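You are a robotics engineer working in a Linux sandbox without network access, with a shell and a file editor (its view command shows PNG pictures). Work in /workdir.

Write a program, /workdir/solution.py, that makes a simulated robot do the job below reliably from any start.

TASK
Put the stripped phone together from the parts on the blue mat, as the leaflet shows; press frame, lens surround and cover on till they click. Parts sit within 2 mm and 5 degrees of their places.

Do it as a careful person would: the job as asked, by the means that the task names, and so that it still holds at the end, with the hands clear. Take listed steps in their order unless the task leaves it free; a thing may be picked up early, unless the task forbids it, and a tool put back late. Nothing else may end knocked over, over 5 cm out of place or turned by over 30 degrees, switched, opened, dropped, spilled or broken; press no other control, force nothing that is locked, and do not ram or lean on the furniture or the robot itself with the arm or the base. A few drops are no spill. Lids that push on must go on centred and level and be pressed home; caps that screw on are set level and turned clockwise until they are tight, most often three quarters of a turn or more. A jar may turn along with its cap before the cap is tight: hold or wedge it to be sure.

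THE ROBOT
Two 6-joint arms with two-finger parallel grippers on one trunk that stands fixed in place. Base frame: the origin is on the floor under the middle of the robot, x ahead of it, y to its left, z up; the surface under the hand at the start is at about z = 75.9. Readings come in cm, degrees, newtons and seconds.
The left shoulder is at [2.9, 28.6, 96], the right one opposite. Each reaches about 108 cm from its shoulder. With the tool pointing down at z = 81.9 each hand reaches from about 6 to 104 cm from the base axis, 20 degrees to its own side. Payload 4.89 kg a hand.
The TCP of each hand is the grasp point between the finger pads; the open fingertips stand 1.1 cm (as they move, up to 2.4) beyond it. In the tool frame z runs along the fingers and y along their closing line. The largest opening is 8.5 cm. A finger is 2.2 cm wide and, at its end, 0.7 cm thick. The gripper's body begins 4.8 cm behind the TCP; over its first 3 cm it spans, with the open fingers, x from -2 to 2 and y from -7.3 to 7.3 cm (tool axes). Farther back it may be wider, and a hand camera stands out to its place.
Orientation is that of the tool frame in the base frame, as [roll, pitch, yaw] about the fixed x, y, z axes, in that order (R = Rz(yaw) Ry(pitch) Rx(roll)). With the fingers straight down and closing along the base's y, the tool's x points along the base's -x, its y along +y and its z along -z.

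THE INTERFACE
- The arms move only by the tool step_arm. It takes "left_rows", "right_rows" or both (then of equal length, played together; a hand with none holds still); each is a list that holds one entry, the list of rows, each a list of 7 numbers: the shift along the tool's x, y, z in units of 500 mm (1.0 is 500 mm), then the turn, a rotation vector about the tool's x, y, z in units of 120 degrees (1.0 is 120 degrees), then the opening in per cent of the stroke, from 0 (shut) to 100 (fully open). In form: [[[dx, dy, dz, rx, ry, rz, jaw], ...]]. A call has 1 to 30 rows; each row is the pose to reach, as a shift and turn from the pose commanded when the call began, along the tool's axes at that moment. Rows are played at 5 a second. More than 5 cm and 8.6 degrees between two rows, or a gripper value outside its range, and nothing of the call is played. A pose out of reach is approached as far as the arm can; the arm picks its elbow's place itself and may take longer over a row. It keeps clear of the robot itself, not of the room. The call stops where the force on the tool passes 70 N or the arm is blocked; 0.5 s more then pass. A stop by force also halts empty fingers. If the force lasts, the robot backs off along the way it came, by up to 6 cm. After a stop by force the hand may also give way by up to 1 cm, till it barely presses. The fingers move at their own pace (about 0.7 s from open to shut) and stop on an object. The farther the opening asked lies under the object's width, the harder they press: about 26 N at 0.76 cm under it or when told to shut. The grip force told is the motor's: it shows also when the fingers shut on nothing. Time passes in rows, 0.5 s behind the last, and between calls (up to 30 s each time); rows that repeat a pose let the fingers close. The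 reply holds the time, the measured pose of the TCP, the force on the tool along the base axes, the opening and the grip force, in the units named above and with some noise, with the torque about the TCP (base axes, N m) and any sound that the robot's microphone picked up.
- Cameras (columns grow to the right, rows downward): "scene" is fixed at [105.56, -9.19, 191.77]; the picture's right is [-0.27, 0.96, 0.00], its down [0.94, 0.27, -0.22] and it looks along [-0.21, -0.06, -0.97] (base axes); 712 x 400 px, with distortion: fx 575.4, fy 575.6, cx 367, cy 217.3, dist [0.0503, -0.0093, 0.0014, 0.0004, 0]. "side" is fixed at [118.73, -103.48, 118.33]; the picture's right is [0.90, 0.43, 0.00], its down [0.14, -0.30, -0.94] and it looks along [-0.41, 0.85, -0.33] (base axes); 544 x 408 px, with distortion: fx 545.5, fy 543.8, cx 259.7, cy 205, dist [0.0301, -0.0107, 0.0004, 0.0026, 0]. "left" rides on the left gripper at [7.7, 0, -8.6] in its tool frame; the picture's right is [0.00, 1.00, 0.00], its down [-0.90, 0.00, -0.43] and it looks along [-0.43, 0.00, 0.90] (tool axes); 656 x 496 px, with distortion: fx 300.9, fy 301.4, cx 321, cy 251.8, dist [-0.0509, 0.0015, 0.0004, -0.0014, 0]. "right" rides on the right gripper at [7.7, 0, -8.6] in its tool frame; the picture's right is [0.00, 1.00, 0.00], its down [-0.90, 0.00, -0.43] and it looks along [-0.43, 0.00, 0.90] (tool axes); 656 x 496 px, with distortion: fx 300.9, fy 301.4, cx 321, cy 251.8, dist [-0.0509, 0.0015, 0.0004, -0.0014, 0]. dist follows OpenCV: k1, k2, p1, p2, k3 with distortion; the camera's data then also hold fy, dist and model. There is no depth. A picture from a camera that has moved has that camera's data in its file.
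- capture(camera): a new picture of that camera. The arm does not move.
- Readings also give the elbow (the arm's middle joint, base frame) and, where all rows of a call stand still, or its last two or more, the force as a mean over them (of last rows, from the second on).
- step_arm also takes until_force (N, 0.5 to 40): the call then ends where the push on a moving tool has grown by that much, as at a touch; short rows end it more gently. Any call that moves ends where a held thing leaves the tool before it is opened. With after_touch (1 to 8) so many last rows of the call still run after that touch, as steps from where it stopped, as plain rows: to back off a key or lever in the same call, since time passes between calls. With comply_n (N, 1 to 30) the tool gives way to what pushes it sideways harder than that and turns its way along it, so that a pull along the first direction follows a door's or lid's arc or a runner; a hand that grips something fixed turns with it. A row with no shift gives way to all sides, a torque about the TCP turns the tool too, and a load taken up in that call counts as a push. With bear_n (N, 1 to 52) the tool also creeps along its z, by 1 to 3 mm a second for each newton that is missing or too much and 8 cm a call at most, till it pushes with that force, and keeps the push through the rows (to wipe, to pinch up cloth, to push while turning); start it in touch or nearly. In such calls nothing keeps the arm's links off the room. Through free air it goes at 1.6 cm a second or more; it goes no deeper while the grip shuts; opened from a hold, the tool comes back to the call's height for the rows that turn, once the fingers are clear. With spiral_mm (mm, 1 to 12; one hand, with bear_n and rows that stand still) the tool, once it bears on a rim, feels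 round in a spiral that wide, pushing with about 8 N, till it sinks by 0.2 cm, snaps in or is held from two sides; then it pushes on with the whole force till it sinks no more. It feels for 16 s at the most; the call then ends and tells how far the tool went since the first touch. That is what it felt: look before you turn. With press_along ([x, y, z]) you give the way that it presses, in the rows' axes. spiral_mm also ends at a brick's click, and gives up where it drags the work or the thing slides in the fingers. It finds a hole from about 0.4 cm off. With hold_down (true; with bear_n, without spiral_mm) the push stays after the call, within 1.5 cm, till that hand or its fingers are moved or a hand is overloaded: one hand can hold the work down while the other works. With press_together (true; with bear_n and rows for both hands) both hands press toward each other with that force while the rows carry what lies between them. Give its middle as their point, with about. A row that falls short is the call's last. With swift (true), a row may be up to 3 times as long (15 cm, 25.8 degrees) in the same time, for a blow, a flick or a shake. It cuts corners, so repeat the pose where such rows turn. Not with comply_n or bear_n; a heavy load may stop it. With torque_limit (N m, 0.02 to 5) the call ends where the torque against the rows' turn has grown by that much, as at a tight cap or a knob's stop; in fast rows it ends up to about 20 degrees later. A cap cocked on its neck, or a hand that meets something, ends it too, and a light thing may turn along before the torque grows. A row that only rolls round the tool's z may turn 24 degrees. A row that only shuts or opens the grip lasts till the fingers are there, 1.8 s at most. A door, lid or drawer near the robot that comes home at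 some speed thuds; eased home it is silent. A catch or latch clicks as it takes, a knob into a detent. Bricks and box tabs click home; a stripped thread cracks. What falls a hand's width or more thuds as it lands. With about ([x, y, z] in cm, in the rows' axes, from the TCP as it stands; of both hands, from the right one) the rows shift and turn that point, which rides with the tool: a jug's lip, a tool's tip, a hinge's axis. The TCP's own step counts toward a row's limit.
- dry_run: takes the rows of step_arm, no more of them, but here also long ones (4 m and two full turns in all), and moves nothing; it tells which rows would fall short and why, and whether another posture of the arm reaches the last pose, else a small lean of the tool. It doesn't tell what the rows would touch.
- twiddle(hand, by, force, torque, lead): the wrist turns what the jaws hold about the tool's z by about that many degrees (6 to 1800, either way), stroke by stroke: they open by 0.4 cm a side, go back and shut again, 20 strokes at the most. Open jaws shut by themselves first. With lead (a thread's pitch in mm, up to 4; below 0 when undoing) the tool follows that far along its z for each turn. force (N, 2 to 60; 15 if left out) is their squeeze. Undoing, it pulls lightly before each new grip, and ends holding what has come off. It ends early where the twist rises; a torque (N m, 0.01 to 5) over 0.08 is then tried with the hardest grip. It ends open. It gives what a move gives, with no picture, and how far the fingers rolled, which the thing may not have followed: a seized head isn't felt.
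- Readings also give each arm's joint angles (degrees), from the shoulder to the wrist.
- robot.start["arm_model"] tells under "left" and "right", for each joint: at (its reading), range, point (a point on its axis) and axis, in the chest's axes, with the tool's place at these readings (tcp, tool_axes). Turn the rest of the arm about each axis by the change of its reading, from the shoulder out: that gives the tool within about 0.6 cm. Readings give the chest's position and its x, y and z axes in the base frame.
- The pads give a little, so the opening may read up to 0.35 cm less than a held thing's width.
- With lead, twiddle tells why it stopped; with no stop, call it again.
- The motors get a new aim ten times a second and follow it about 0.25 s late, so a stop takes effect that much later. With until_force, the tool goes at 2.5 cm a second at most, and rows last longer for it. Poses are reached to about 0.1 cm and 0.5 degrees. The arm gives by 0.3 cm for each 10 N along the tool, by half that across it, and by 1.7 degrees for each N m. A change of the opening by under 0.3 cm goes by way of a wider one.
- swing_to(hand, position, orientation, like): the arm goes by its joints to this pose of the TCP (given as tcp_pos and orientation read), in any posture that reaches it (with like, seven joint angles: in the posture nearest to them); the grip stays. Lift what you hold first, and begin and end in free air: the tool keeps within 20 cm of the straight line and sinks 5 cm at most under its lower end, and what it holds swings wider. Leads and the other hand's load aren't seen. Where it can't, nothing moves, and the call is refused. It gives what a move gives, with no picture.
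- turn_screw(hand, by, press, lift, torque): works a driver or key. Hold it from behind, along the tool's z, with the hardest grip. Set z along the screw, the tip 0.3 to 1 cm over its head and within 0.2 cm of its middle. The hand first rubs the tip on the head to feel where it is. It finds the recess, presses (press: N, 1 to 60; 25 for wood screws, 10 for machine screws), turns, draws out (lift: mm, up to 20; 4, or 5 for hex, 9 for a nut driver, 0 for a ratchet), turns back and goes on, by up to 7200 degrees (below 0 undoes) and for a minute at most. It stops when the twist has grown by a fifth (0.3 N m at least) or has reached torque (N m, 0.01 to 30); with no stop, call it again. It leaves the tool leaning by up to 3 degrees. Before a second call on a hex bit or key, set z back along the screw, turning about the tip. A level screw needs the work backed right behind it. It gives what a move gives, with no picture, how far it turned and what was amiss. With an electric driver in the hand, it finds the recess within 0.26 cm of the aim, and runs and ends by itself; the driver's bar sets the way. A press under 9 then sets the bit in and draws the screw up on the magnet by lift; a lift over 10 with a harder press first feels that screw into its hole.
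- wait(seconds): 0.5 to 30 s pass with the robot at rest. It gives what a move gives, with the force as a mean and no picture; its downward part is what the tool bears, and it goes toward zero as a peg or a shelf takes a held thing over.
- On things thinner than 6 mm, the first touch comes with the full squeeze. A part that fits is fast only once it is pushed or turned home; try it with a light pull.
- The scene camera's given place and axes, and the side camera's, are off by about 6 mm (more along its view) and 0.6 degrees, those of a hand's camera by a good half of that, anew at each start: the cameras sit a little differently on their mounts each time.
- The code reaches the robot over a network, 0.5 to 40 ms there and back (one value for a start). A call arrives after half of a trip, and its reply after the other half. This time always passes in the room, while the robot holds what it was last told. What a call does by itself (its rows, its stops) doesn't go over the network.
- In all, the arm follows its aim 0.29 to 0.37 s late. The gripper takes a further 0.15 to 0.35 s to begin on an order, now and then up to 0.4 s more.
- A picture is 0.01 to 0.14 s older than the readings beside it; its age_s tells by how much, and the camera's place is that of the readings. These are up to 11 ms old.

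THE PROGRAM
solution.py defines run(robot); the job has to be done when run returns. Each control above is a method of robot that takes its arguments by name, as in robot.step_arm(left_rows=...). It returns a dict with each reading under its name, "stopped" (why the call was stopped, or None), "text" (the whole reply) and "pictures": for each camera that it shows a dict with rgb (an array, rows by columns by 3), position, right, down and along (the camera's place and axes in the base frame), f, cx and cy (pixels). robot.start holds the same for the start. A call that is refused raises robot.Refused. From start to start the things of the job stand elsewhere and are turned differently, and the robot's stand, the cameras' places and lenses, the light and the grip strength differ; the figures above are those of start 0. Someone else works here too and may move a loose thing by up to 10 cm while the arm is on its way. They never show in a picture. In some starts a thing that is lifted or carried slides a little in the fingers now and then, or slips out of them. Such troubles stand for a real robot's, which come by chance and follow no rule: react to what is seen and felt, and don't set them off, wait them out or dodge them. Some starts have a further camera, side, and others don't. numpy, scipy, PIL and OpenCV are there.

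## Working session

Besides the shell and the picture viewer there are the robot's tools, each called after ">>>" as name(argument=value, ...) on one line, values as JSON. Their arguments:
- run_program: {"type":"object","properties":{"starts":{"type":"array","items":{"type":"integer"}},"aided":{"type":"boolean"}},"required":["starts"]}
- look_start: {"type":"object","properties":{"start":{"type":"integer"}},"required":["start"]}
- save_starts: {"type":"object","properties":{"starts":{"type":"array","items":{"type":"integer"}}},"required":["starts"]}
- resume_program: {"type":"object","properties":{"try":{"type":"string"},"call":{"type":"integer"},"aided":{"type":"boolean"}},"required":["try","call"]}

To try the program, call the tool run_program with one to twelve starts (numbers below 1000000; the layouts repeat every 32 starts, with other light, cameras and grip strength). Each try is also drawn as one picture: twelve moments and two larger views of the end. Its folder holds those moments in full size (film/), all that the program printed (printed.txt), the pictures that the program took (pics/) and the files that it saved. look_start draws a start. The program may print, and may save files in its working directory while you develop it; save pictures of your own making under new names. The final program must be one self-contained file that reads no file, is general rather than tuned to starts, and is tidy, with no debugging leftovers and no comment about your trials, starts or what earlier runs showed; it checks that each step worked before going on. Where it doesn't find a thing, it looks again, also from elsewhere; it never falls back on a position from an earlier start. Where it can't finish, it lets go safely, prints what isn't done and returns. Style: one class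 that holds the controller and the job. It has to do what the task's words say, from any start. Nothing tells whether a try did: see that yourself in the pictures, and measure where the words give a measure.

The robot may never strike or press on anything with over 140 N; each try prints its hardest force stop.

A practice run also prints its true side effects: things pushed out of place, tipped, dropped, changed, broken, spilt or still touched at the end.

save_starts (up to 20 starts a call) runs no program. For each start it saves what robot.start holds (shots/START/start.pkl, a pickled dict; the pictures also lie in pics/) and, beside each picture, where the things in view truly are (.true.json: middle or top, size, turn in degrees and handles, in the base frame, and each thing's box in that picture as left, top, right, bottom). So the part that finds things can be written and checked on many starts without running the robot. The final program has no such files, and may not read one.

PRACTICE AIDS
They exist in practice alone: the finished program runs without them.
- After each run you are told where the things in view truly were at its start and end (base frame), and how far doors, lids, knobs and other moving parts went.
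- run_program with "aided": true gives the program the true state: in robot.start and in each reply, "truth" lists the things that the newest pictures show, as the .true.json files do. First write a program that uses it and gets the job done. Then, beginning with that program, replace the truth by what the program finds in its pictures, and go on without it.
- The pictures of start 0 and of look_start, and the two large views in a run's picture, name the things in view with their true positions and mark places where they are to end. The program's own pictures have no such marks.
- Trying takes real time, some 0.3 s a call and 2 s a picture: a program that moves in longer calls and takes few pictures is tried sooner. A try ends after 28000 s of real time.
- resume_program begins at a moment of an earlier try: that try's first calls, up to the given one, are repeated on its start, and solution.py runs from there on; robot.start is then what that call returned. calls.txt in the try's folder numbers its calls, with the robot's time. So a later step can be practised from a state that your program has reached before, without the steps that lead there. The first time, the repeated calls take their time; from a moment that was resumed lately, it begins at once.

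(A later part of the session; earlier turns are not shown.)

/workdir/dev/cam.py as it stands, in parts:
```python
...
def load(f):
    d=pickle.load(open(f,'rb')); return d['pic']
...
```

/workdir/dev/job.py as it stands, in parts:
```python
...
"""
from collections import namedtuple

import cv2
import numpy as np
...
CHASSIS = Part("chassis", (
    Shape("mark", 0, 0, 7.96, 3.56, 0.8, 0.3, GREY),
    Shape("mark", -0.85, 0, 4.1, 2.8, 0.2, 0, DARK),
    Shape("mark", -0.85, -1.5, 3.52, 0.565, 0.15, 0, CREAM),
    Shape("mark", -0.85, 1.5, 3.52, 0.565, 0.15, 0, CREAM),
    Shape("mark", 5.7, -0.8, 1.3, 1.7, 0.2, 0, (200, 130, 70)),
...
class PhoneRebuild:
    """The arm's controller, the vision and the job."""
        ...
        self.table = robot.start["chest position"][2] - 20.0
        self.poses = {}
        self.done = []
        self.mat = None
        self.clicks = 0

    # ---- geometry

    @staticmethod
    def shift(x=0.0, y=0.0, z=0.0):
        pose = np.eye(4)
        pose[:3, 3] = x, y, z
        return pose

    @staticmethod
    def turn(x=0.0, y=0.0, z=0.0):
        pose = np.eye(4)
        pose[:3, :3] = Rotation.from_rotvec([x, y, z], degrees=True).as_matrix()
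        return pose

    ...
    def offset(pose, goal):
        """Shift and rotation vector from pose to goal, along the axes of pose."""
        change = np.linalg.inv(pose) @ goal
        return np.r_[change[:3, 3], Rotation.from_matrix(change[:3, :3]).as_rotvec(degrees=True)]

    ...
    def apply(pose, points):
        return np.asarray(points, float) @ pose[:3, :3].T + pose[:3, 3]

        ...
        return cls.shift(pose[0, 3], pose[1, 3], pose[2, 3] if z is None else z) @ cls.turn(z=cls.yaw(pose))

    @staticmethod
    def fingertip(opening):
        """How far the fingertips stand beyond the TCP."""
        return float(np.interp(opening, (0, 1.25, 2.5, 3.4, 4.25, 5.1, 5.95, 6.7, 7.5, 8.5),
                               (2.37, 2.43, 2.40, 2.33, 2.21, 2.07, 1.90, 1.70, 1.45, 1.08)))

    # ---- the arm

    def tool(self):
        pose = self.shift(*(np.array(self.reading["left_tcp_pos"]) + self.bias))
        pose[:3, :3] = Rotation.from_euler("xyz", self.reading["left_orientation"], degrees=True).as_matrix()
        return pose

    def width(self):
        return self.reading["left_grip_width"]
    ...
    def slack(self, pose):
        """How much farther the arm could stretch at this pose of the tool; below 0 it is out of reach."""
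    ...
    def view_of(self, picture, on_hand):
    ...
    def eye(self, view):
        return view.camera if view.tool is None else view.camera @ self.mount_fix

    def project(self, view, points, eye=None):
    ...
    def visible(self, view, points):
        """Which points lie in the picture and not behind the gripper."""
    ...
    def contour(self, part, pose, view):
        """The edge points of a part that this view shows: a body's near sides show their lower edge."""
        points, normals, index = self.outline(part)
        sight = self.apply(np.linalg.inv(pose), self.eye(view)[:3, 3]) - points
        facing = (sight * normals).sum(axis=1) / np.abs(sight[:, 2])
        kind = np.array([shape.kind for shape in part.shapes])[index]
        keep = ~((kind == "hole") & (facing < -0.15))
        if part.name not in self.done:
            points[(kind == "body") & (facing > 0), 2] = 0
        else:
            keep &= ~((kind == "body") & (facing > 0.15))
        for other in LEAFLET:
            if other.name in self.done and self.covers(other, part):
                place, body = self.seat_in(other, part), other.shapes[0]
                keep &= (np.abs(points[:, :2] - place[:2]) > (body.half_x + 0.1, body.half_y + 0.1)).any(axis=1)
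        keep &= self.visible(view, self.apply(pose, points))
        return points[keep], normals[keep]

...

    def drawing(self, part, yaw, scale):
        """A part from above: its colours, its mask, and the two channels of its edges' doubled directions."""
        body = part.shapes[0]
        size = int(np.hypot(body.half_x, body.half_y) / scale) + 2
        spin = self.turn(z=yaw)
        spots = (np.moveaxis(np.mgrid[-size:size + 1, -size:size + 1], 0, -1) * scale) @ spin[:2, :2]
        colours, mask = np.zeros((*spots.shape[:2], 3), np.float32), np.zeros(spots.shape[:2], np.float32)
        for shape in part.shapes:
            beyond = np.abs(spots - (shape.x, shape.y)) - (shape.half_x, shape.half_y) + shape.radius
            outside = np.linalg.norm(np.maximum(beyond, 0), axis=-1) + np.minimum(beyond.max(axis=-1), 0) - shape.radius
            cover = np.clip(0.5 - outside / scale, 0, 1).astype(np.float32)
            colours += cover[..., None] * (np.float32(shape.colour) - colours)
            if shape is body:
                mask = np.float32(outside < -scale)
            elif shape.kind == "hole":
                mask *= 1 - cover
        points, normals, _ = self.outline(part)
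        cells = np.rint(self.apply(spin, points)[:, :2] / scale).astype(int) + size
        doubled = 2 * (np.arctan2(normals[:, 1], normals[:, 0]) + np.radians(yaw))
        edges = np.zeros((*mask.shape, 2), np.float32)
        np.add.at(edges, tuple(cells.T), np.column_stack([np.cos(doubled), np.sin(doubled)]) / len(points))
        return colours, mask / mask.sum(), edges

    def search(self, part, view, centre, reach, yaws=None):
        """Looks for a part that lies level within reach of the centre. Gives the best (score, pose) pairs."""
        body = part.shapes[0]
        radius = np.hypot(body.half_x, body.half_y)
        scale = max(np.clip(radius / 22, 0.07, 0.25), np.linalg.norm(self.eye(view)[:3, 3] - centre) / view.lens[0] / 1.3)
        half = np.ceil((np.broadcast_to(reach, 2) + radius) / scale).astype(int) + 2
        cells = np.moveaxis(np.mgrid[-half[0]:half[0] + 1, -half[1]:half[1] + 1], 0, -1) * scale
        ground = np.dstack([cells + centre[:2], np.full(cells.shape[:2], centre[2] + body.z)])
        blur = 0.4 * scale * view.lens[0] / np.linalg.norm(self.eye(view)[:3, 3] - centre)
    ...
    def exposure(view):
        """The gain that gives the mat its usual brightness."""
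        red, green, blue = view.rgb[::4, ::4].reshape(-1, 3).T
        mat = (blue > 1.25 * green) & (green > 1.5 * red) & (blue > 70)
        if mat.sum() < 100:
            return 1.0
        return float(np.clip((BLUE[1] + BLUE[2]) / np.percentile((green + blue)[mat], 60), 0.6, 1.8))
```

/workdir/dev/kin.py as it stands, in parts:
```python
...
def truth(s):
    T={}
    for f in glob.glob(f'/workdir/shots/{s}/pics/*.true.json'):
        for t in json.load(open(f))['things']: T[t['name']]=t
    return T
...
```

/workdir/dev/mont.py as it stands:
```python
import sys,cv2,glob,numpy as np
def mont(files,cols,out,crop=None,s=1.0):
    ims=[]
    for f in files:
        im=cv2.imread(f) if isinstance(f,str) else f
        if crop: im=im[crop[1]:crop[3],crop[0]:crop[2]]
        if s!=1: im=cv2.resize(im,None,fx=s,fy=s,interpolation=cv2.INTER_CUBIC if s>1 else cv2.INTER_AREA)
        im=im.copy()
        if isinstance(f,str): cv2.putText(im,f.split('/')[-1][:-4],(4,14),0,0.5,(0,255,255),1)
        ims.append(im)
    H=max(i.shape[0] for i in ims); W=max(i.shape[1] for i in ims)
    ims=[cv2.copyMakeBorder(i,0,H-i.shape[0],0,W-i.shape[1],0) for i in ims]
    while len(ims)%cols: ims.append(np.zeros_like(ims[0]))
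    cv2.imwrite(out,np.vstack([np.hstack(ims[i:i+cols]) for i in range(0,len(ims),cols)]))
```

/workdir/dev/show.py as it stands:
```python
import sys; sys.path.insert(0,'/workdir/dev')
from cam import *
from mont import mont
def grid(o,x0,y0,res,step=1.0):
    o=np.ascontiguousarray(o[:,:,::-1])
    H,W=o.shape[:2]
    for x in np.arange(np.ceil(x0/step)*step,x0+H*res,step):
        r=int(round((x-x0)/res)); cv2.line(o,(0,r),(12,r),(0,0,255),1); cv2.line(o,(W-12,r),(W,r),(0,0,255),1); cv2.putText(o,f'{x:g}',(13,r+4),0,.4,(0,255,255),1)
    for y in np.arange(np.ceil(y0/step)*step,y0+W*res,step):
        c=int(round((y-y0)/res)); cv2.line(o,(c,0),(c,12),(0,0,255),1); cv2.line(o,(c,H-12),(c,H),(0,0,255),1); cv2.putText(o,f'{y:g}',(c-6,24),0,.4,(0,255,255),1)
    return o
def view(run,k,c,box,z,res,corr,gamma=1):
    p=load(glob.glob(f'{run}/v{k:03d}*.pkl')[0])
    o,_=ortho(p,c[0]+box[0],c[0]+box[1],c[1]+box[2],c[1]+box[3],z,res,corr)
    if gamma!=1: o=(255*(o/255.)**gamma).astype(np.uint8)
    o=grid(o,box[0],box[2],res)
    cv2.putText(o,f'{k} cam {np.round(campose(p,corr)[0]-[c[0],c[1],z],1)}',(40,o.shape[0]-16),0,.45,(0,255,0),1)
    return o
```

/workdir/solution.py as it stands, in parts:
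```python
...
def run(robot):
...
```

View /workdir/pics/a.png

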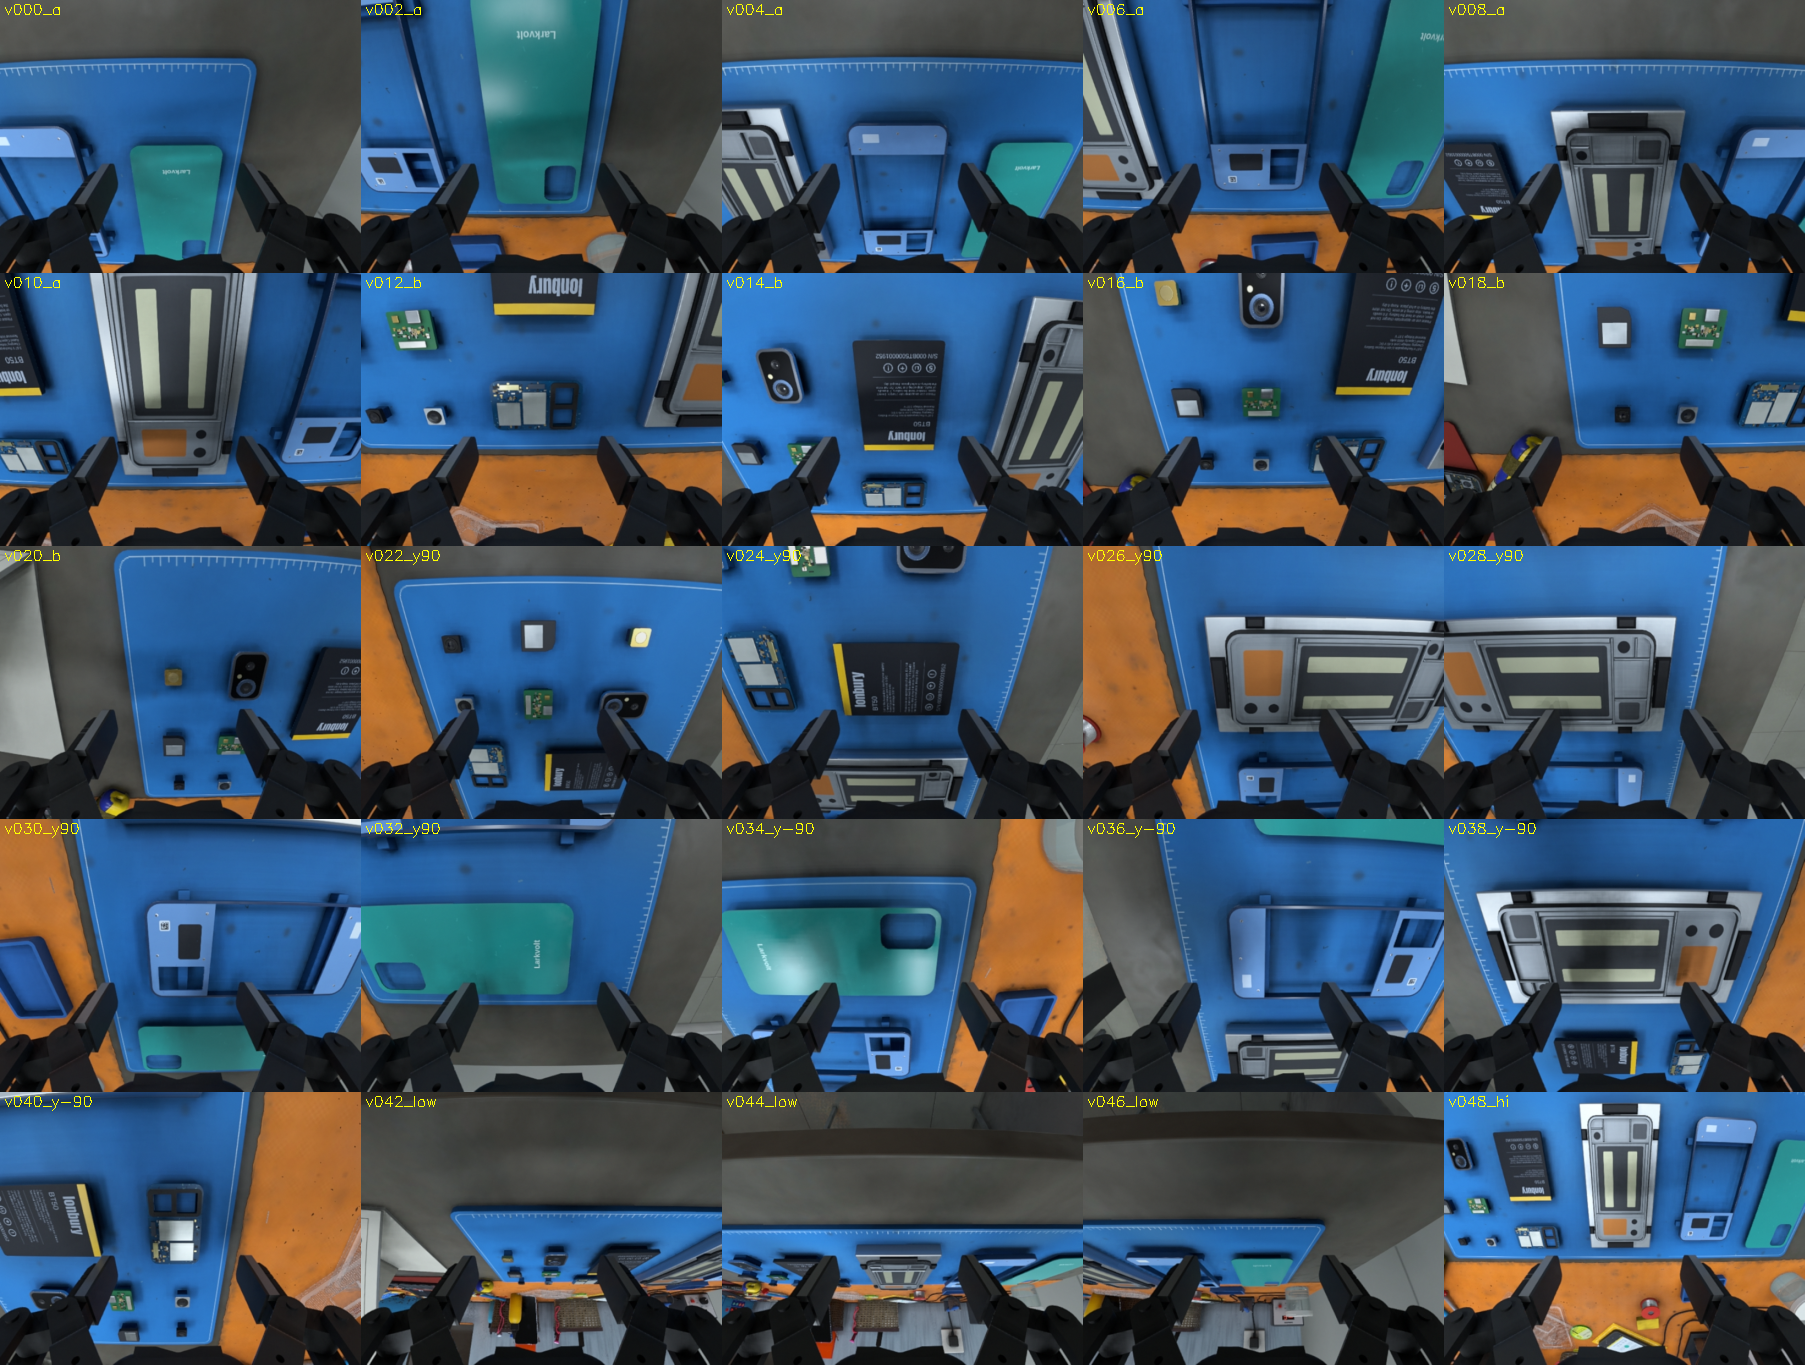

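```bash
cd /workdir; python3 -c "
import sys; sys.path.insert(0,'dev')
from show import *
corr=np.load('dev/corr5.npy'); c=[72.8,23.91]
a=view('runs/005_start5',38,c,(-10,10,-5,5),78.42,0.02,corr)
b=view('runs/005_start5',27,c,(-10,10,-5,5),78.42,0.02,corr)
d=view('runs/005_start5',36,[72.8,23.91+12.8],(-10,10,-5,5),77.92,0.02,corr)
mont([a,b,d],3,'pics/a.png')
"; ls runs/004_start0; ls pics/l*.png
```

```text
bat.pkl
bat.png
calls.txt
ch.pkl
ch.png
cov.pkl
cov.png
film
film.png
fr.pkl
fr.png
leaf_0.pkl
leaf_0.png
leaf_1.pkl
leaf_1.png
leaf_2.pkl
leaf_2.png
leaf_3.pkl
leaf_3.png
leaf_4.pkl
leaf_4.png
leaf_5.pkl
leaf_5.png
leaf_all.pkl
leaf_all.png
pics
printed.txt
sm.pkl
sm.png
solution.py
pics/l0.png
pics/l1.png
pics/l2.png
pics/l3.png
pics/l4.png
pics/l5.png
```

View /workdir/pics/a.png

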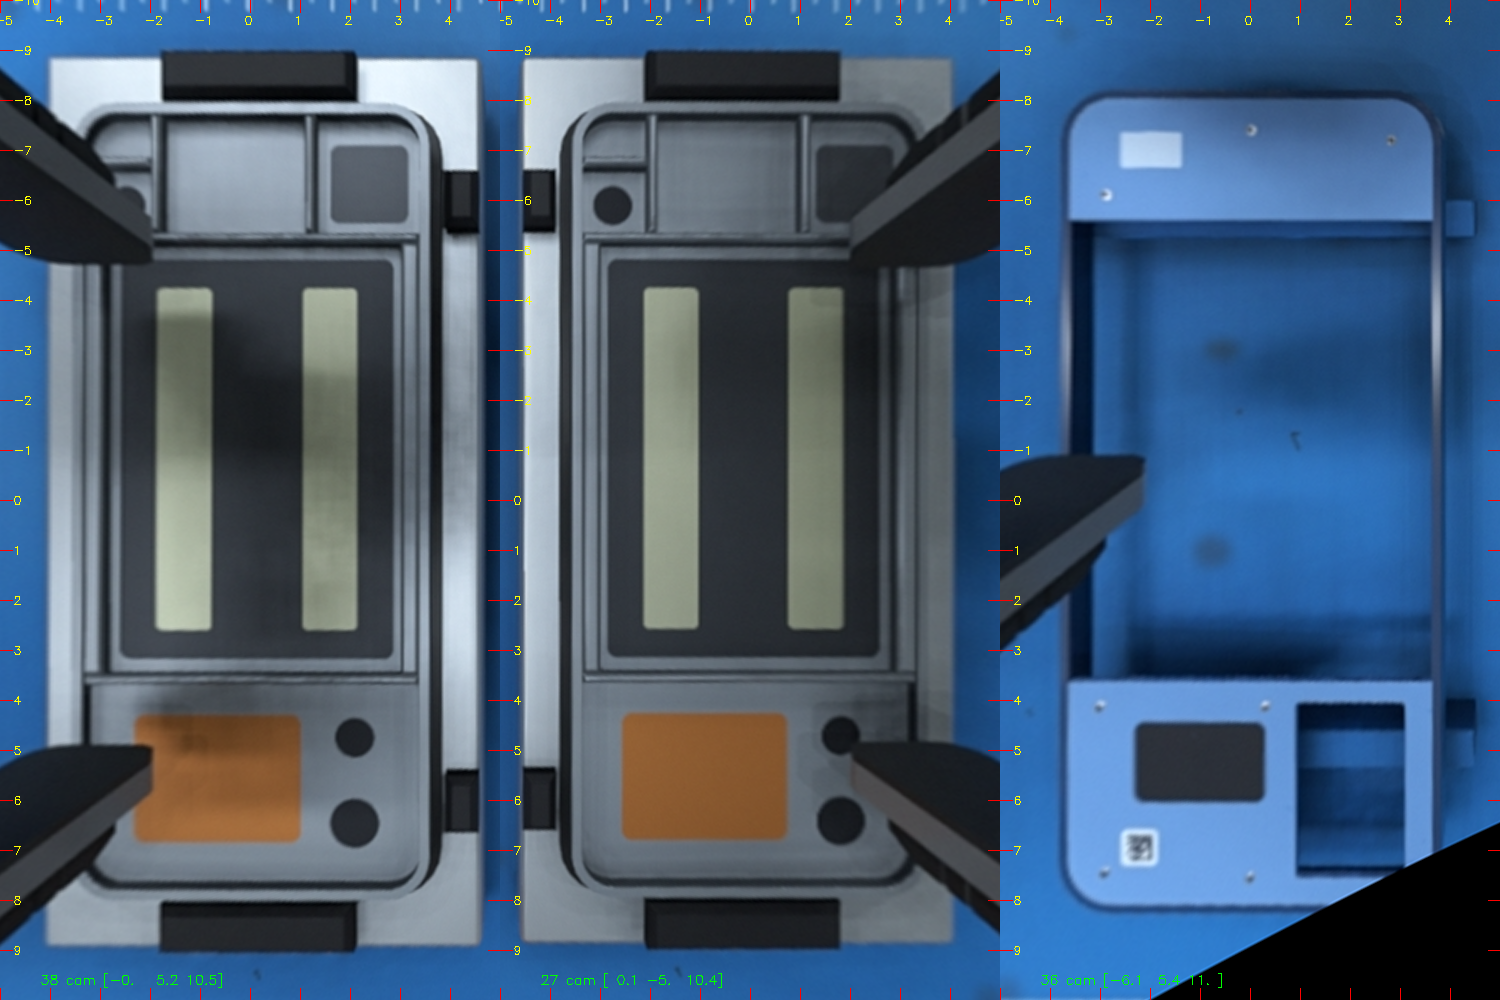

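View /workdir/pics/l0.png

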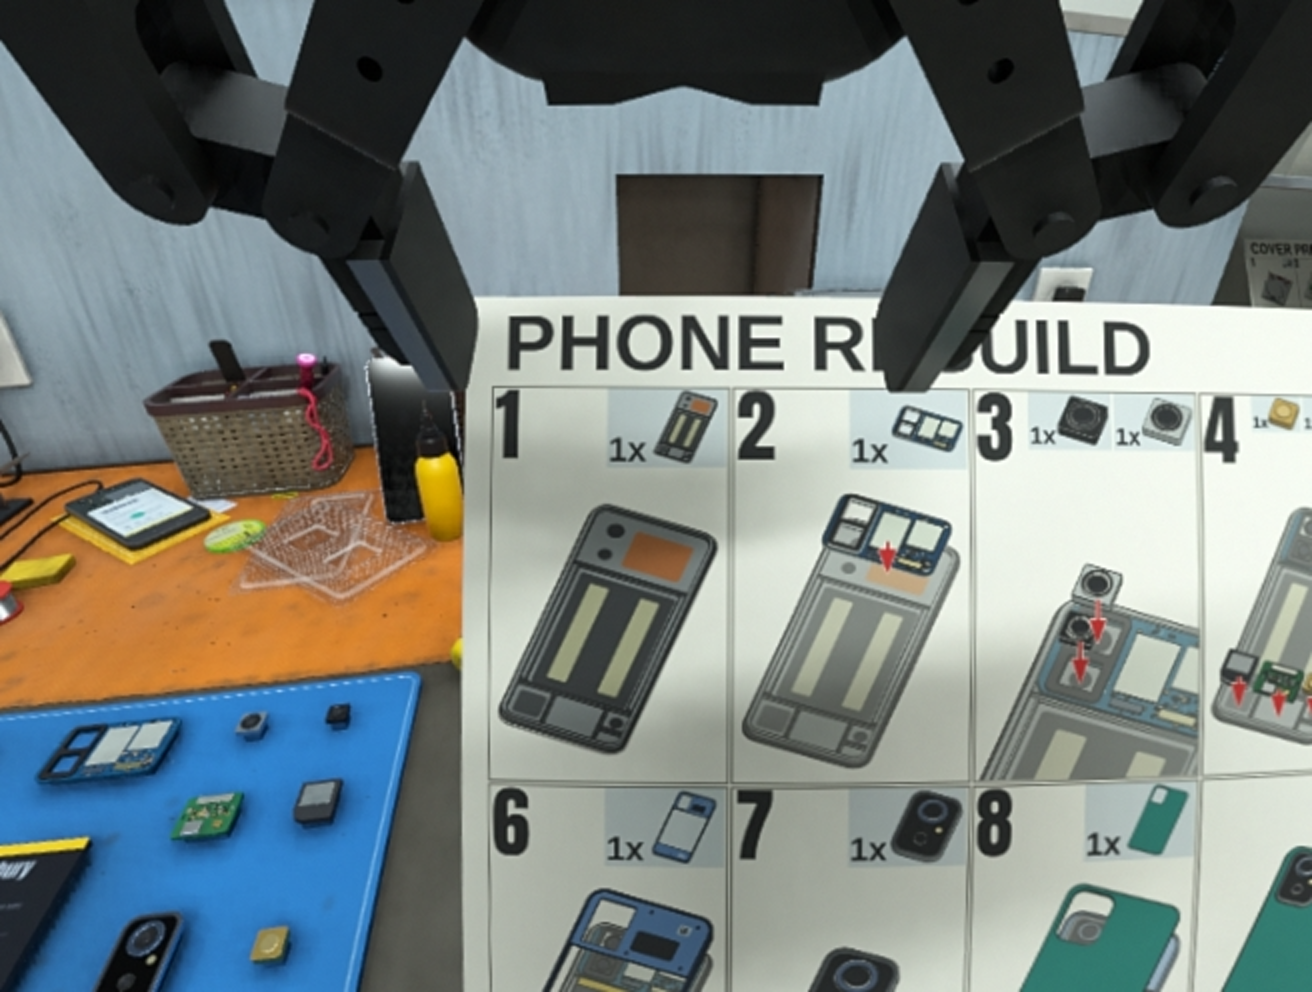

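```bash
cd /workdir; cat > /tmp/t1.py <<'EOF'
import sys,time,pickle,types; sys.path.insert(0,'/workdir/dev')
from job import *
from kin import truth
import cProfile
np.set_printoptions(suppress=True,precision=2)
s=5
st=pickle.load(open(f'/workdir/shots/{s}/start.pkl','rb')); J=PhoneRebuild(types.SimpleNamespace(start=st))
T=truth(s); c=np.array(T['inner frame']['centre'][:2])-[0,12.8]
v=J.view_of(st['pictures']['scene'],False); t=time.time()
cProfile.run("f=J.search(CHASSIS,v,np.array([75,10,78.1]),(30,45),yaws=[0,4,8,12])",sort='tottime')
print(f)
print(cv2.getNumThreads())
EOF
timeout 120 python3 /tmp/t1.py | head -30; nproc
```

```text
         7587 function calls in 0.893 seconds

   Ordered by: internal time

   ncalls  tottime  percall  cumtime  percall filename:lineno(function)
       32    0.515    0.016    0.515    0.016 {filter2D}
        2    0.066    0.033    0.075    0.037 job.py:284(project)
      132    0.054    0.000    0.054    0.000 {method 'reduce' of 'numpy.ufunc' objects}
        1    0.043    0.043    0.891    0.891 job.py:440(search)
        4    0.035    0.009    0.048    0.012 job.py:315(outline)
        4    0.026    0.007    0.110    0.028 job.py:417(drawing)
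        7    0.019    0.003    0.019    0.003 _shape_base_impl.py:676(dstack)
        5    0.018    0.004    0.026    0.005 _index_tricks_impl.py:147(__getitem__)
       64    0.014    0.000    0.014    0.000 {built-in method numpy.ascontiguousarray}
       41    0.013    0.000    0.028    0.001 _linalg.py:2623(norm)
        1    0.011    0.011    0.011    0.011 {remap}
       46    0.008    0.000    0.008    0.000 _methods.py:98(_clip)
       12    0.008    0.001    0.540    0.045 {built-in method builtins.sum}
        5    0.008    0.002    0.008    0.002 numeric.py:1779(indices)
        1    0.006    0.006    0.006    0.006 {GaussianBlur}
       75    0.006    0.000    0.006    0.000 {built-in method numpy.array}
        7    0.005    0.001    0.005    0.001 {built-in method numpy.empty}
        2    0.003    0.002    0.003    0.002 {Sobel}
        3    0.003    0.001    0.007    0.002 job.py:452(<genexpr>)
       96    0.003    0.000    0.004    0.000 function_base.py:26(linspace)
        2    0.003    0.001    0.003    0.001 {method 'clip' of 'numpy.generic' objects}
        1    0.002    0.002    0.027    0.027 job.py:295(visible)
     4408    0.002    0.000    0.002    0.000 {method 'append' of 'list' objects}
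       46    0.002    0.000    0.013    0.000 fromnumeric.py:51(_wrapfunc)
       44    0.002    0.000    0.532    0.012 job.py:481(<genexpr>)
2Exception ignored on flushing sys.stdout:
BrokenPipeError: [Errno 32] Broken pipe
```

```bash
cd /workdir; cat dev/base.py | sed -n 1,80p; cat > /tmp/t2.py <<'EOF'
import sys,time,pickle,types,glob; sys.path.insert(0,'/workdir/dev')
from job import *
np.set_printoptions(suppress=True,precision=3,linewidth=200)
st=pickle.load(open(f'/workdir/shots/5/start.pkl','rb')); J=PhoneRebuild(types.SimpleNamespace(start=st))
for f in sorted(glob.glob('/workdir/runs/005_start5/v*.pkl'))[::4]:
    d=pickle.load(open(f,'rb'))
    r=[v for k,v in d.items() if k!='pic']
    J.reading=r[0] if len(r)==1 else d
    v=J.view_of(d['pic'],True)
    print(f[-12:],v.tool[:3,3]-J.tool()[:3,3],J.offset(J.tool(),v.tool)[3:],round(J.slack(J.tool()),1))
EOF
python3 /tmp/t2.py; python3 -c "
import pickle
st=pickle.load(open('/workdir/shots/5/start.pkl','rb'))
print([k for k in st]); print(st['arm_model']['left']); print({k:v for k,v in st['pictures']['left'].items() if k!='rgb'})"
```

```text
import numpy as np, cv2, pickle, json
from scipy.spatial.transform import Rotation as Rot

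DOWN = np.array([[-1.,0,0],[0,1,0],[0,0,-1]])
CAM_P = np.array([7.7,0,-8.6])
def Rz(a): return Rot.from_euler('z',a,degrees=True).as_matrix()
def Ry(a): return Rot.from_euler('y',a,degrees=True).as_matrix()
def Rx(a): return Rot.from_euler('x',a,degrees=True).as_matrix()

class Arm:
    def __init__(s, robot):
        s.r=robot; s.last=robot.start; s.jaw={h:min(100,robot.start[h+'_grip_width']/8.5*100) for h in('left','right')}
        s.n=0
        s.cmd={h:s.pose(h) for h in('left','right')}
    def pose(s,h):
        return np.array(s.last[h+'_tcp_pos'],float), Rot.from_euler('xyz',s.last[h+'_orientation'],degrees=True).as_matrix()
    def rows(s,h,poses):
        p0,R0=s.cmd[h]; out=[]
        for p,R,j in poses:
            out.append([*(R0.T@(p-p0)/50),*(np.degrees(Rot.from_matrix(R0.T@R).as_rotvec())/120),j])
        return [[[float(v) for v in r] for r in out]]
    def move(s,h,p=None,R=None,jaw=None,step=4.0,hold=0,**kw):
        p0,R0=s.cmd[h]
        p=p0 if p is None else np.array(p,float); R=R0 if R is None else R
        if jaw is not None: s.jaw[h]=jaw
        rv=Rot.from_matrix(R0.T@R).as_rotvec()
        n=max(1,int(np.ceil(max(np.linalg.norm(p-p0)/step,np.degrees(np.linalg.norm(rv))/8))))
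        P=[(p0+(p-p0)*k/n,R0@Rot.from_rotvec(rv*k/n).as_matrix(),s.jaw[h]) for k in range(1,n+1)]
        P+= [P[-1]]*hold
        for i in range(0,len(P),30):
            c=P[i:i+30]
            s.last=s.r.step_arm(**{h+'_rows':s.rows(h,c)},**kw)
            s.cmd[h]=c[-1][:2]
            if s.last['stopped']:
                print('stopped',s.last['stopped']); s.cmd[h]=s.pose(h); break
        return s.last
    def snap(s,cam,name):
        r=s.r.capture(camera=cam); pic=r['pictures'][cam]
        d={k:v for k,v in r.items() if k!='pictures'}
        d['last']={k:v for k,v in s.last.items() if k!='pictures'}
        d['pic']=pic; d['cam']=cam
        pickle.dump(d,open(f'{name}.pkl','wb'))
        cv2.imwrite(f'{name}.png',pic['rgb'][:,:,::-1])
        return pic
['stopped', 'text', 'clock', 'left_tcp_pos', 'left_orientation', 'left_force', 'left_moment', 'left_grip_width', 'left_finger_force', 'left_joint angles', 'left_elbow', 'right_tcp_pos', 'right_orientation', 'right_force', 'right_moment', 'right_grip_width', 'right_finger_force', 'right_joint angles', 'right_elbow', 'chest position', 'chest axes', 'pictures', 'arm_model']
{'at': [6.57, -1.83, 0.0, 104.98, 103.15, 90.0, 6.56], 'range': [[-170.0, 170.0], [-95.0, 112.0], [0.0, 0.0], [2.0, 164.0], [-66.0, 273.0], [-170.0, 170.0], [-175.0, 175.0]], 'point': [[6.0, 42.0, 0.0], [4.42, 28.29, 0.0], [4.42, 28.29, 0.0], [4.57, 41.46, 42.48], [42.49, 37.09, 33.56], [41.04, 24.48, 33.56], [50.97, 23.33, 23.56]], 'axis': [[0.0, 0.0, -1.0], [0.1144, 0.9934, 0.0], [0.0, 0.0, 0.0], [0.1144, 0.9934, 0.0], [-0.1144, -0.9934, 0.0], [0.9934, -0.1144, 0.0], [0.0, 0.0001, 1.0]], 'slides': [False, False, False, False, False, False, False], 'tcp': [50.97, 23.33, 9.35], 'tool_axes': [[-1.0, 0.0002, 0.0], [0.0002, 1.0, -0.0001], [0.0, -0.0001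, -1.0]]}
{'position': array([ 43.26,  23.27, 113.93]), 'right': array([ 6.e-04,  1.e+00, -1.e-03]), 'down': array([ 9.023e-01, -2.000e-04,  4.312e-01]), 'along': array([ 0.4312, -0.0012, -0.9023]), 'f': 300.9, 'cx': 321.0, 'cy': 251.8, 'fy': 301.4, 'dist': array([-0.0509,  0.0015,  0.0004, -0.0014,  0.    ]), 'model': 'radial', 'age_s': 0.022}Traceback (most recent call last):
  File "/tmp/t2.py", line 9, in <module>
    v=J.view_of(d['pic'],True)
  File "/workdir/dev/job.py", line 271, in view_of
    return View(np.asarray(picture["rgb"], np.float32), lens, camera, tool, self.width())
                                                                            ~~~~~~~~~~^^
  File "/workdir/dev/job.py", line 172, in width
    return self.reading["left_grip_width"]
           ~~~~~~~~~~~~^^^^^^^^^^^^^^^^^^^
KeyError: 'left_grip_width'
```

```bash
cd /workdir; sed -i "s/J.reading=r\[0\] if len(r)==1 else d/J.reading=d['last']/" /tmp/t2.py; python3 /tmp/t2.py; python3 - <<'EOF'
import pickle,numpy as np
for s in range(0,32,3):
    st=pickle.load(open(f'/workdir/shots/{s}/start.pkl','rb'))
    p=st['pictures']['left']
    from scipy.spatial.transform import Rotation as R
    M=R.from_euler('xyz',st['left_orientation'],degrees=True).as_matrix()
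    print(s,np.round(M.T@(p['position']-st['left_tcp_pos']),2),np.round(M.T@p['along'],4),np.round(M.T@p['right'],4),st['left_tcp_pos'],st['chest position'],list(st['pictures']))
EOF
```

```text
5/v000_a.pkl [-0.019 -0.105  0.   ] [ 0.068 -0.075  0.033] 30.4
5/v004_a.pkl [-0.005 -0.094  0.004] [ 0.049 -0.101  0.047] 30.5
5/v008_a.pkl [-0.007 -0.053 -0.019] [ 0.051 -0.085  0.041] 28.3
5/v012_b.pkl [-0.028 -0.07   0.021] [ 0.05 -0.08  0.02] 9.5
5/v016_b.pkl [-0.013 -0.06   0.006] [ 0.045 -0.044  0.028] 10.6
5/v020_b.pkl [-0.004 -0.084  0.004] [ 0.066 -0.106  0.028] 14.0
v024_y90.pkl [-0.002 -0.067 -0.035] [0.033 0.015 0.05 ] 22.3
v028_y90.pkl [ 0.028 -0.065 -0.003] [ 0.024 -0.001 -0.043] 29.5
v032_y90.pkl [-0.04  -0.064 -0.002] [ 0.04  -0.008  0.052] 29.0
036_y-90.pkl [-0.015 -0.064 -0.006] [-0.026 -0.029 -0.022] 31.2
040_y-90.pkl [-0.001 -0.075  0.005] [-0.082 -0.037 -0.028] 10.6
v044_low.pkl [-0.032 -0.064  0.01 ] [ 0.05  -0.114 -0.028] 50.1
/v048_hi.pkl [-0.026 -0.078 -0.01 ] [-0.011 -0.096 -0.005] 17.9
0 [ 7.68  0.04 -8.59] [-4.297e-01 -2.000e-04  9.030e-01] [-0.e+00  1.e+00  3.e-04] [53.32, 17.35, 102.8] [-0.0, -0.0, 95.97] ['scene', 'right', 'left', 'side']
3 [ 7.66 -0.03 -8.54] [-4.314e-01 -6.000e-04  9.022e-01] [-7.e-04  1.e+00  2.e-04] [58.83, 21.81, 102.49] [-0.01, 0.02, 96.0] ['scene', 'right', 'left', 'side']
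6 [ 7.66  0.03 -8.61] [-4.293e-01 -3.000e-04  9.032e-01] [-3.e-04  1.e+00  2.e-04] [52.94, 18.42, 110.17] [-0.01, 0.01, 95.99] ['scene', 'right', 'left', 'side']
9 [ 7.64  0.04 -8.57] [-0.4318 -0.0019  0.902 ] [-0.0015  1.      0.0014] [52.56, 19.47, 107.83] [-0.01, 0.01, 96.01] ['scene', 'right', 'left', 'side']
12 [ 7.72 -0.01 -8.57] [-4.289e-01 -1.000e-04  9.034e-01] [1.e-03 1.e+00 6.e-04] [63.13, 28.02, 101.87] [0.0, -0.01, 96.0] ['scene', 'right', 'left', 'side']
15 [ 7.67 -0.05 -8.59] [-4.295e-01  1.000e-04  9.030e-01] [8.e-04 1.e+00 3.e-04] [53.32, 17.35, 108.11] [0.01, -0.01, 96.0] ['scene', 'right', 'left', 'side']
18 [ 7.73  0.06 -8.55] [-4.292e-01 -5.000e-04  9.033e-01] [3.e-04 1.e+00 7.e-04] [65.63, 30.45, 105.85] [-0.0, -0.0, 96.0] ['scene', 'right', 'left', 'side']
21 [ 7.75 -0.01 -8.56] [-4.307e-01 -6.000e-04  9.025e-01] [-1.e-04  1.e+00  5.e-04] [66.95, 25.77, 105.81] [-0.02, 0.0, 96.0] ['scene', 'right', 'left', 'side']
24 [ 7.7   0.04 -8.58] [-4.306e-01 -3.000e-04  9.026e-01] [1.e-04 1.e+00 3.e-04] [59.05, 29.14, 110.52] [0.0, 0.01, 96.0] ['scene', 'right', 'left', 'side']
27 [ 7.65  0.01 -8.56] [-4.290e-01 -7.000e-04  9.033e-01] [-9.e-04  1.e+00  3.e-04] [66.57, 38.84, 110.4] [-0.01, -0.0, 96.01] ['scene', 'right', 'left', 'side']
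30 [ 7.55  0.02 -8.26] [-0.4302 -0.001   0.9027] [-5.e-04  1.e+00  8.e-04] [57.22, 28.07, 103.64] [0.01, 0.0, 95.99] ['scene', 'right', 'left', 'side']
```

```bash
cd /workdir; python3 - <<'EOF'
s=open('dev/job.py').read()
a=s.index('    def search(self, part, view'); b=s.index('    @staticmethod\n    def exposure')
s=s[:a]+'''    def search(self, part, view, centre, reach):
        """Looks for a part that lies level within reach of the centre. Gives the best (score, pose) pairs."""
        body = part.shapes[0]
        radius = np.hypot(body.half_x, body.half_y)
        pixel = np.linalg.norm(self.eye(view)[:3, 3] - centre) / view.lens[0]
        scale = max(np.clip(radius / 20, 0.07, 0.28), pixel)
        size = int(radius / scale) + 2
        half = np.ceil(np.broadcast_to(reach, 2) / scale).astype(int) + size
        cells = np.moveaxis(np.mgrid[-half[0]:half[0] + 1, -half[1]:half[1] + 1], 0, -1) * scale + centre[:2]
        ground = np.dstack([cells, np.full(cells.shape[:2], centre[2] + body.z)])
        image = cv2.remap(cv2.GaussianBlur(view.rgb, (0, 0), 0.4 * scale / pixel),
                          self.project(view, ground).astype(np.float32), None, cv2.INTER_LINEAR) * self.exposure(view)
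        seen = np.float32(self.visible(view, ground))
        dx, dy = (cv2.Sobel(image, cv2.CV_32F, *order) / 8 for order in ((0, 1), (1, 0)))
        xx, yy, xy = ((a * b).sum(axis=2) for a, b in ((dx, dx), (dy, dy), (dx, dy)))
        layers = np.array([(xx - yy) / (xx + yy + 150), 2 * xy / (xx + yy + 150), *np.moveaxis(-2 * image, 2, 0),
                           (image ** 2).sum(axis=2), np.ones_like(seen)]) * seen
        padded = [fft.next_fast_len(length, True) for length in seen.shape]
        spectra = fft.rfft2(layers, padded)
        cells = cells[size:-size, size:-size]
        best, best_yaw = np.full(cells.shape[:2], -1.0), np.zeros(cells.shape[:2])
        for yaw in np.arange(0, 360 / part.turns, np.clip(np.degrees(2 * scale / radius), 4, 10)):
            colours, mask, edges = self.drawing(part, yaw, scale, size)
            kernels = fft.rfft2(np.float32([*edges, *(colours * mask), mask, (colours ** 2).sum(axis=0) * mask]),
                                padded).conj()
            terms = spectra * kernels
            sums = fft.irfft2([terms[:2].sum(axis=0), terms[2:].sum(axis=0), spectra[6] * kernels[5]], padded)
            lines, difference, shown = sums[:, :best.shape[0], :best.shape[1]]
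            score = lines / np.maximum(shown, 0.7) / (1 + np.maximum(difference, 0) / np.maximum(shown, 0.05) / 110 ** 2)
            score[shown < 0.4] = -1
            best_yaw[score > best] = yaw
            best = np.maximum(best, score)
        found = []
        for _ in range(3):
            cell = np.unravel_index(best.argmax(), best.shape)
            if best[cell] > 0.12:
                found.append((float(best[cell]), self.shift(*cells[cell], centre[2]) @ self.turn(z=best_yaw[cell])))
            best[np.linalg.norm(cells - cells[cell], axis=2) < body.half_y] = -1
        return found

'''+s[b:]
a=s.index('    def drawing(self'); b=s.index('    def search(self, part, view')
s=s[:a]+'''    def drawing(self, part, yaw, scale, size):
        """A part from above: its colours, its mask, and the doubled directions of its edges."""
        spin = self.turn(z=yaw)
        spots = (np.moveaxis(np.mgrid[-size:size + 1, -size:size + 1], 0, -1) * scale) @ spin[:2, :2]
        colours, mask = np.zeros((3, *spots.shape[:2])), self.outside(part.shapes[0], spots) < -scale
        for shape in part.shapes:
            cover = np.clip(0.5 - self.outside(shape, spots) / scale, 0, 1)
            colours += cover * (np.reshape(shape.colour, (3, 1, 1)) - colours)
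            if shape.kind == "hole":
                mask = mask * (1 - cover)
        points, normals, _ = self.outline(part)
        cells = np.rint(self.apply(spin, points)[:, :2] / scale).astype(int) + size
        doubled = 2 * (np.arctan2(normals[:, 1], normals[:, 0]) + np.radians(yaw))
        edges = np.zeros(mask.shape, complex)
        np.add.at(edges, tuple(cells.T), np.exp(1j * doubled) / len(points))
        return colours, mask / mask.sum(), (edges.real, edges.imag)

    @staticmethod
    def outside(shape, spots):
        """How far spots lie outside a shape, seen from above."""
        x = np.abs(spots[..., 0] - shape.x) - shape.half_x + shape.radius
        y = np.abs(spots[..., 1] - shape.y) - shape.half_y + shape.radius
        return np.hypot(np.maximum(x, 0), np.maximum(y, 0)) + np.minimum(np.maximum(x, y), 0) - shape.radius

'''+s[b:]
s=s.replace('''    @staticmethod
    def outline(part):''','''    @staticmethod
    @cache
    def outline(part):''')
s=s.replace("        points, normals, index = self.outline(part)\n        sight","        points, normals, index = self.outline(part)\n        points = points.copy()\n        sight")
s=s.replace("from collections import namedtuple\n","from collections import namedtuple\nfrom functools import cache\n").replace("from scipy.spatial","from scipy import fft\nfrom scipy.spatial")
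a=s.index('        return float(np.interp(opening, (0, 1.25'); b=s.index('    # ---- the arm')
s=s[:a]+"        return float(np.sqrt(5.5 ** 2 - (opening / 2 - 0.66) ** 2) - 3.075)\n\n"+s[b:]
open('dev/job.py','w').write(s)
EOF
cat > /tmp/t1.py <<'EOF'
import sys,time,pickle,types; sys.path.insert(0,'/workdir/dev')
from job import *
from kin import truth
np.set_printoptions(suppress=True,precision=1)
for s in range(int(sys.argv[1]),32,2):
    st=pickle.load(open(f'/workdir/shots/{s}/start.pkl','rb')); J=PhoneRebuild(types.SimpleNamespace(start=st))
    T=truth(s); c=np.array(T['inner frame']['centre'][:2])-[0,12.8]
    out=[]
    for cam in ('scene','left'):
        v=J.view_of(st['pictures'][cam],cam=='left'); t=time.time()
        f=J.search(CHASSIS,v,np.array([72,15,78.1]),(25,30))
        out.append(cam+' '+' '.join(f'{sc:.2f}' for sc,p in f)+(f' {f[0][1][:2,3]-c} {J.yaw(f[0][1]):.0f}' if f else '')+f' {time.time()-t:.1f}s')
    print(s,*out,sep=' | ',flush=True)
EOF
export OMP_NUM_THREADS=1 OPENBLAS_NUM_THREADS=1; timeout 300 python3 /tmp/t1.py 0 > /tmp/o0 & timeout 300 python3 /tmp/t1.py 1 > /tmp/o1; wait; cat /tmp/o0 /tmp/o1 | sort -n
```

```text
0 | scene 0.66 0.19 0.15 [-1.   0.4] 0 2.0s | left 0.55 0.19 0.17 [-0.8  0.1] 0 1.7s
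1 | scene 0.60 0.18 0.15 [ 1.5 -0.6] 0 3.0s | left 0.70 0.21 0.15 [ 0.4 -0.1] 0 3.2s
2 | scene 0.70 0.19 0.17 [-1.3 -1.6] 0 2.1s | left 0.71 0.19 0.18 [-0.5 -0.2] 0 2.0s
3 | scene 0.76 0.20 0.17 [-0.5  1.5] 0 1.9s | left 0.43 0.19 0.19 [-0.5  0.4] 0 1.7s
4 | scene 0.69 0.20 0.17 [-1.6 -0.7] 0 2.2s | left 0.65 0.18 0.17 [-0.5  1. ] 0 1.7s
5 | scene 0.61 0.18 0.16 [ 0.6 -0.9] 0 2.7s | left 0.62 0.17 0.16 [-0.8 -0.3] 0 1.9s
6 | scene 0.57 0.18 0.16 [0.4 0.2] 0 1.7s | left 0.62 0.17 0.17 [-0.5 -0.4] 0 1.9s
7 | scene 0.66 0.18 0.16 [-0.8 -1.2] 0 2.1s | left 0.73 0.20 0.19 [ 0.  -0.4] 0 2.2s
8 | scene 0.62 0.20 0.18 [ 0.1 -0.4] 0 2.0s | left 0.71 0.19 0.18 [-0.5 -0.4] 0 3.3s
9 | scene 0.71 0.19 0.17 [1.2 0.8] 0 2.4s | left 0.57 0.18 0.17 [-0.7  0.2] 0 2.0s
10 | scene 0.57 0.20 0.16 [-0.7  1. ] 0 2.0s | left 0.61 0.19 0.17 [-0.7  0.4] 0 2.5s
11 | scene 0.74 0.21 0.18 [-0.2  0.1] 0 2.7s | left 0.71 0.21 0.18 [-0.2 -0.2] 0 2.0s
12 | scene 0.69 0.21 0.14 [ 0.4 -0. ] 0 2.1s | left 0.63 0.17 0.17 [-0.8  0.2] 0 2.1s
13 | scene 0.59 0.19 0.17 [-0.5 -0.6] 0 2.1s | left 0.70 0.20 0.17 [-0.5 -0.3] 0 2.1s
14 | scene 0.73 0.19 0.17 [0.4 0.4] 0 2.0s | left 0.64 0.18 0.15 [-0.7 -0.1] 0 2.2s
15 | scene 0.62 0.19 0.16 [-0.8  0.4] 0 2.3s | left 0.72 0.19 0.17 [0.1 0.4] 0 2.2s
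16 | scene 0.62 0.19 0.17 [-0.2  0.2] 0 2.2s | left 0.52 0.18 0.17 [-0.2  0.2] 0 2.9s
17 | scene 0.54 0.18 0.17 [-0.2  2.5] 0 2.4s | left 0.57 0.18 0.15 [-0.7 -0.3] 0 2.2s
18 | scene 0.67 0.23 0.16 [-0.2 -0.6] 0 2.2s | left 0.65 0.19 0.16 [-0.4 -0. ] 0 2.1s
19 | scene 0.70 0.20 0.14 [ 2.  -0.9] 0 2.2s | left 0.65 0.18 0.17 [-0.5 -0.4] 0 2.1s
20 | scene 0.63 0.19 0.17 [ 1.2 -0.4] 0 2.4s | left 0.72 0.19 0.17 [-0.4  0.1] 0 2.3s
21 | scene 0.75 0.19 0.17 [ 0.4 -0.1] 0 2.1s | left 0.70 0.19 0.19 [-0.2 -0.4] 0 2.3s
22 | scene 0.65 0.21 0.19 [ 0.1 -0.4] 0 3.2s | left 0.52 0.17 0.17 [-0.4 -0.2] 0 2.5s
23 | scene 0.68 0.19 0.15 [-0.8 -0.4] 0 2.5s | left 0.71 0.20 0.18 [0.1 0.2] 0 2.2s
24 | scene 0.68 0.22 0.19 [ 0.4 -0.6] 0 2.2s | left 0.73 0.18 0.17 [-0.5 -0. ] 0 2.1s
25 | scene 0.66 0.19 0.16 [-0.2 -0.5] 0 2.2s | left 0.72 0.19 0.17 [0.1 0.1] 0 2.1s
26 | scene 0.64 0.19 0.18 [-0.8 -0.1] 0 2.2s | left 0.68 0.19 0.18 [-0.5 -0.1] 0 2.2s
27 | scene 0.71 0.18 0.14 [0.3 0.5] 0 2.4s | left 0.63 0.17 0.16 [0.  0.5] 0 2.1s
28 | scene 0.67 0.20 0.15 [-0.7 -0.1] 0 2.7s | left 0.74 0.19 0.18 [-1.   0.4] 0 2.2s
29 | scene 0.69 0.21 0.17 [0.1 0.7] 0 2.1s | left 0.72 0.18 0.18 [0.1 0.1] 0 2.1s
30 | scene 0.72 0.17 0.16 [-0.2  0.7] 0 2.1s | left 0.42 0.18 0.18 [-1.   0.2] 0 2.1s
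31 | scene 0.58 0.20 0.17 [ 0.9 -0.8] 0 2.3s | left 0.66 0.19 0.17 [-0.5  0.6] 0 2.1s
```

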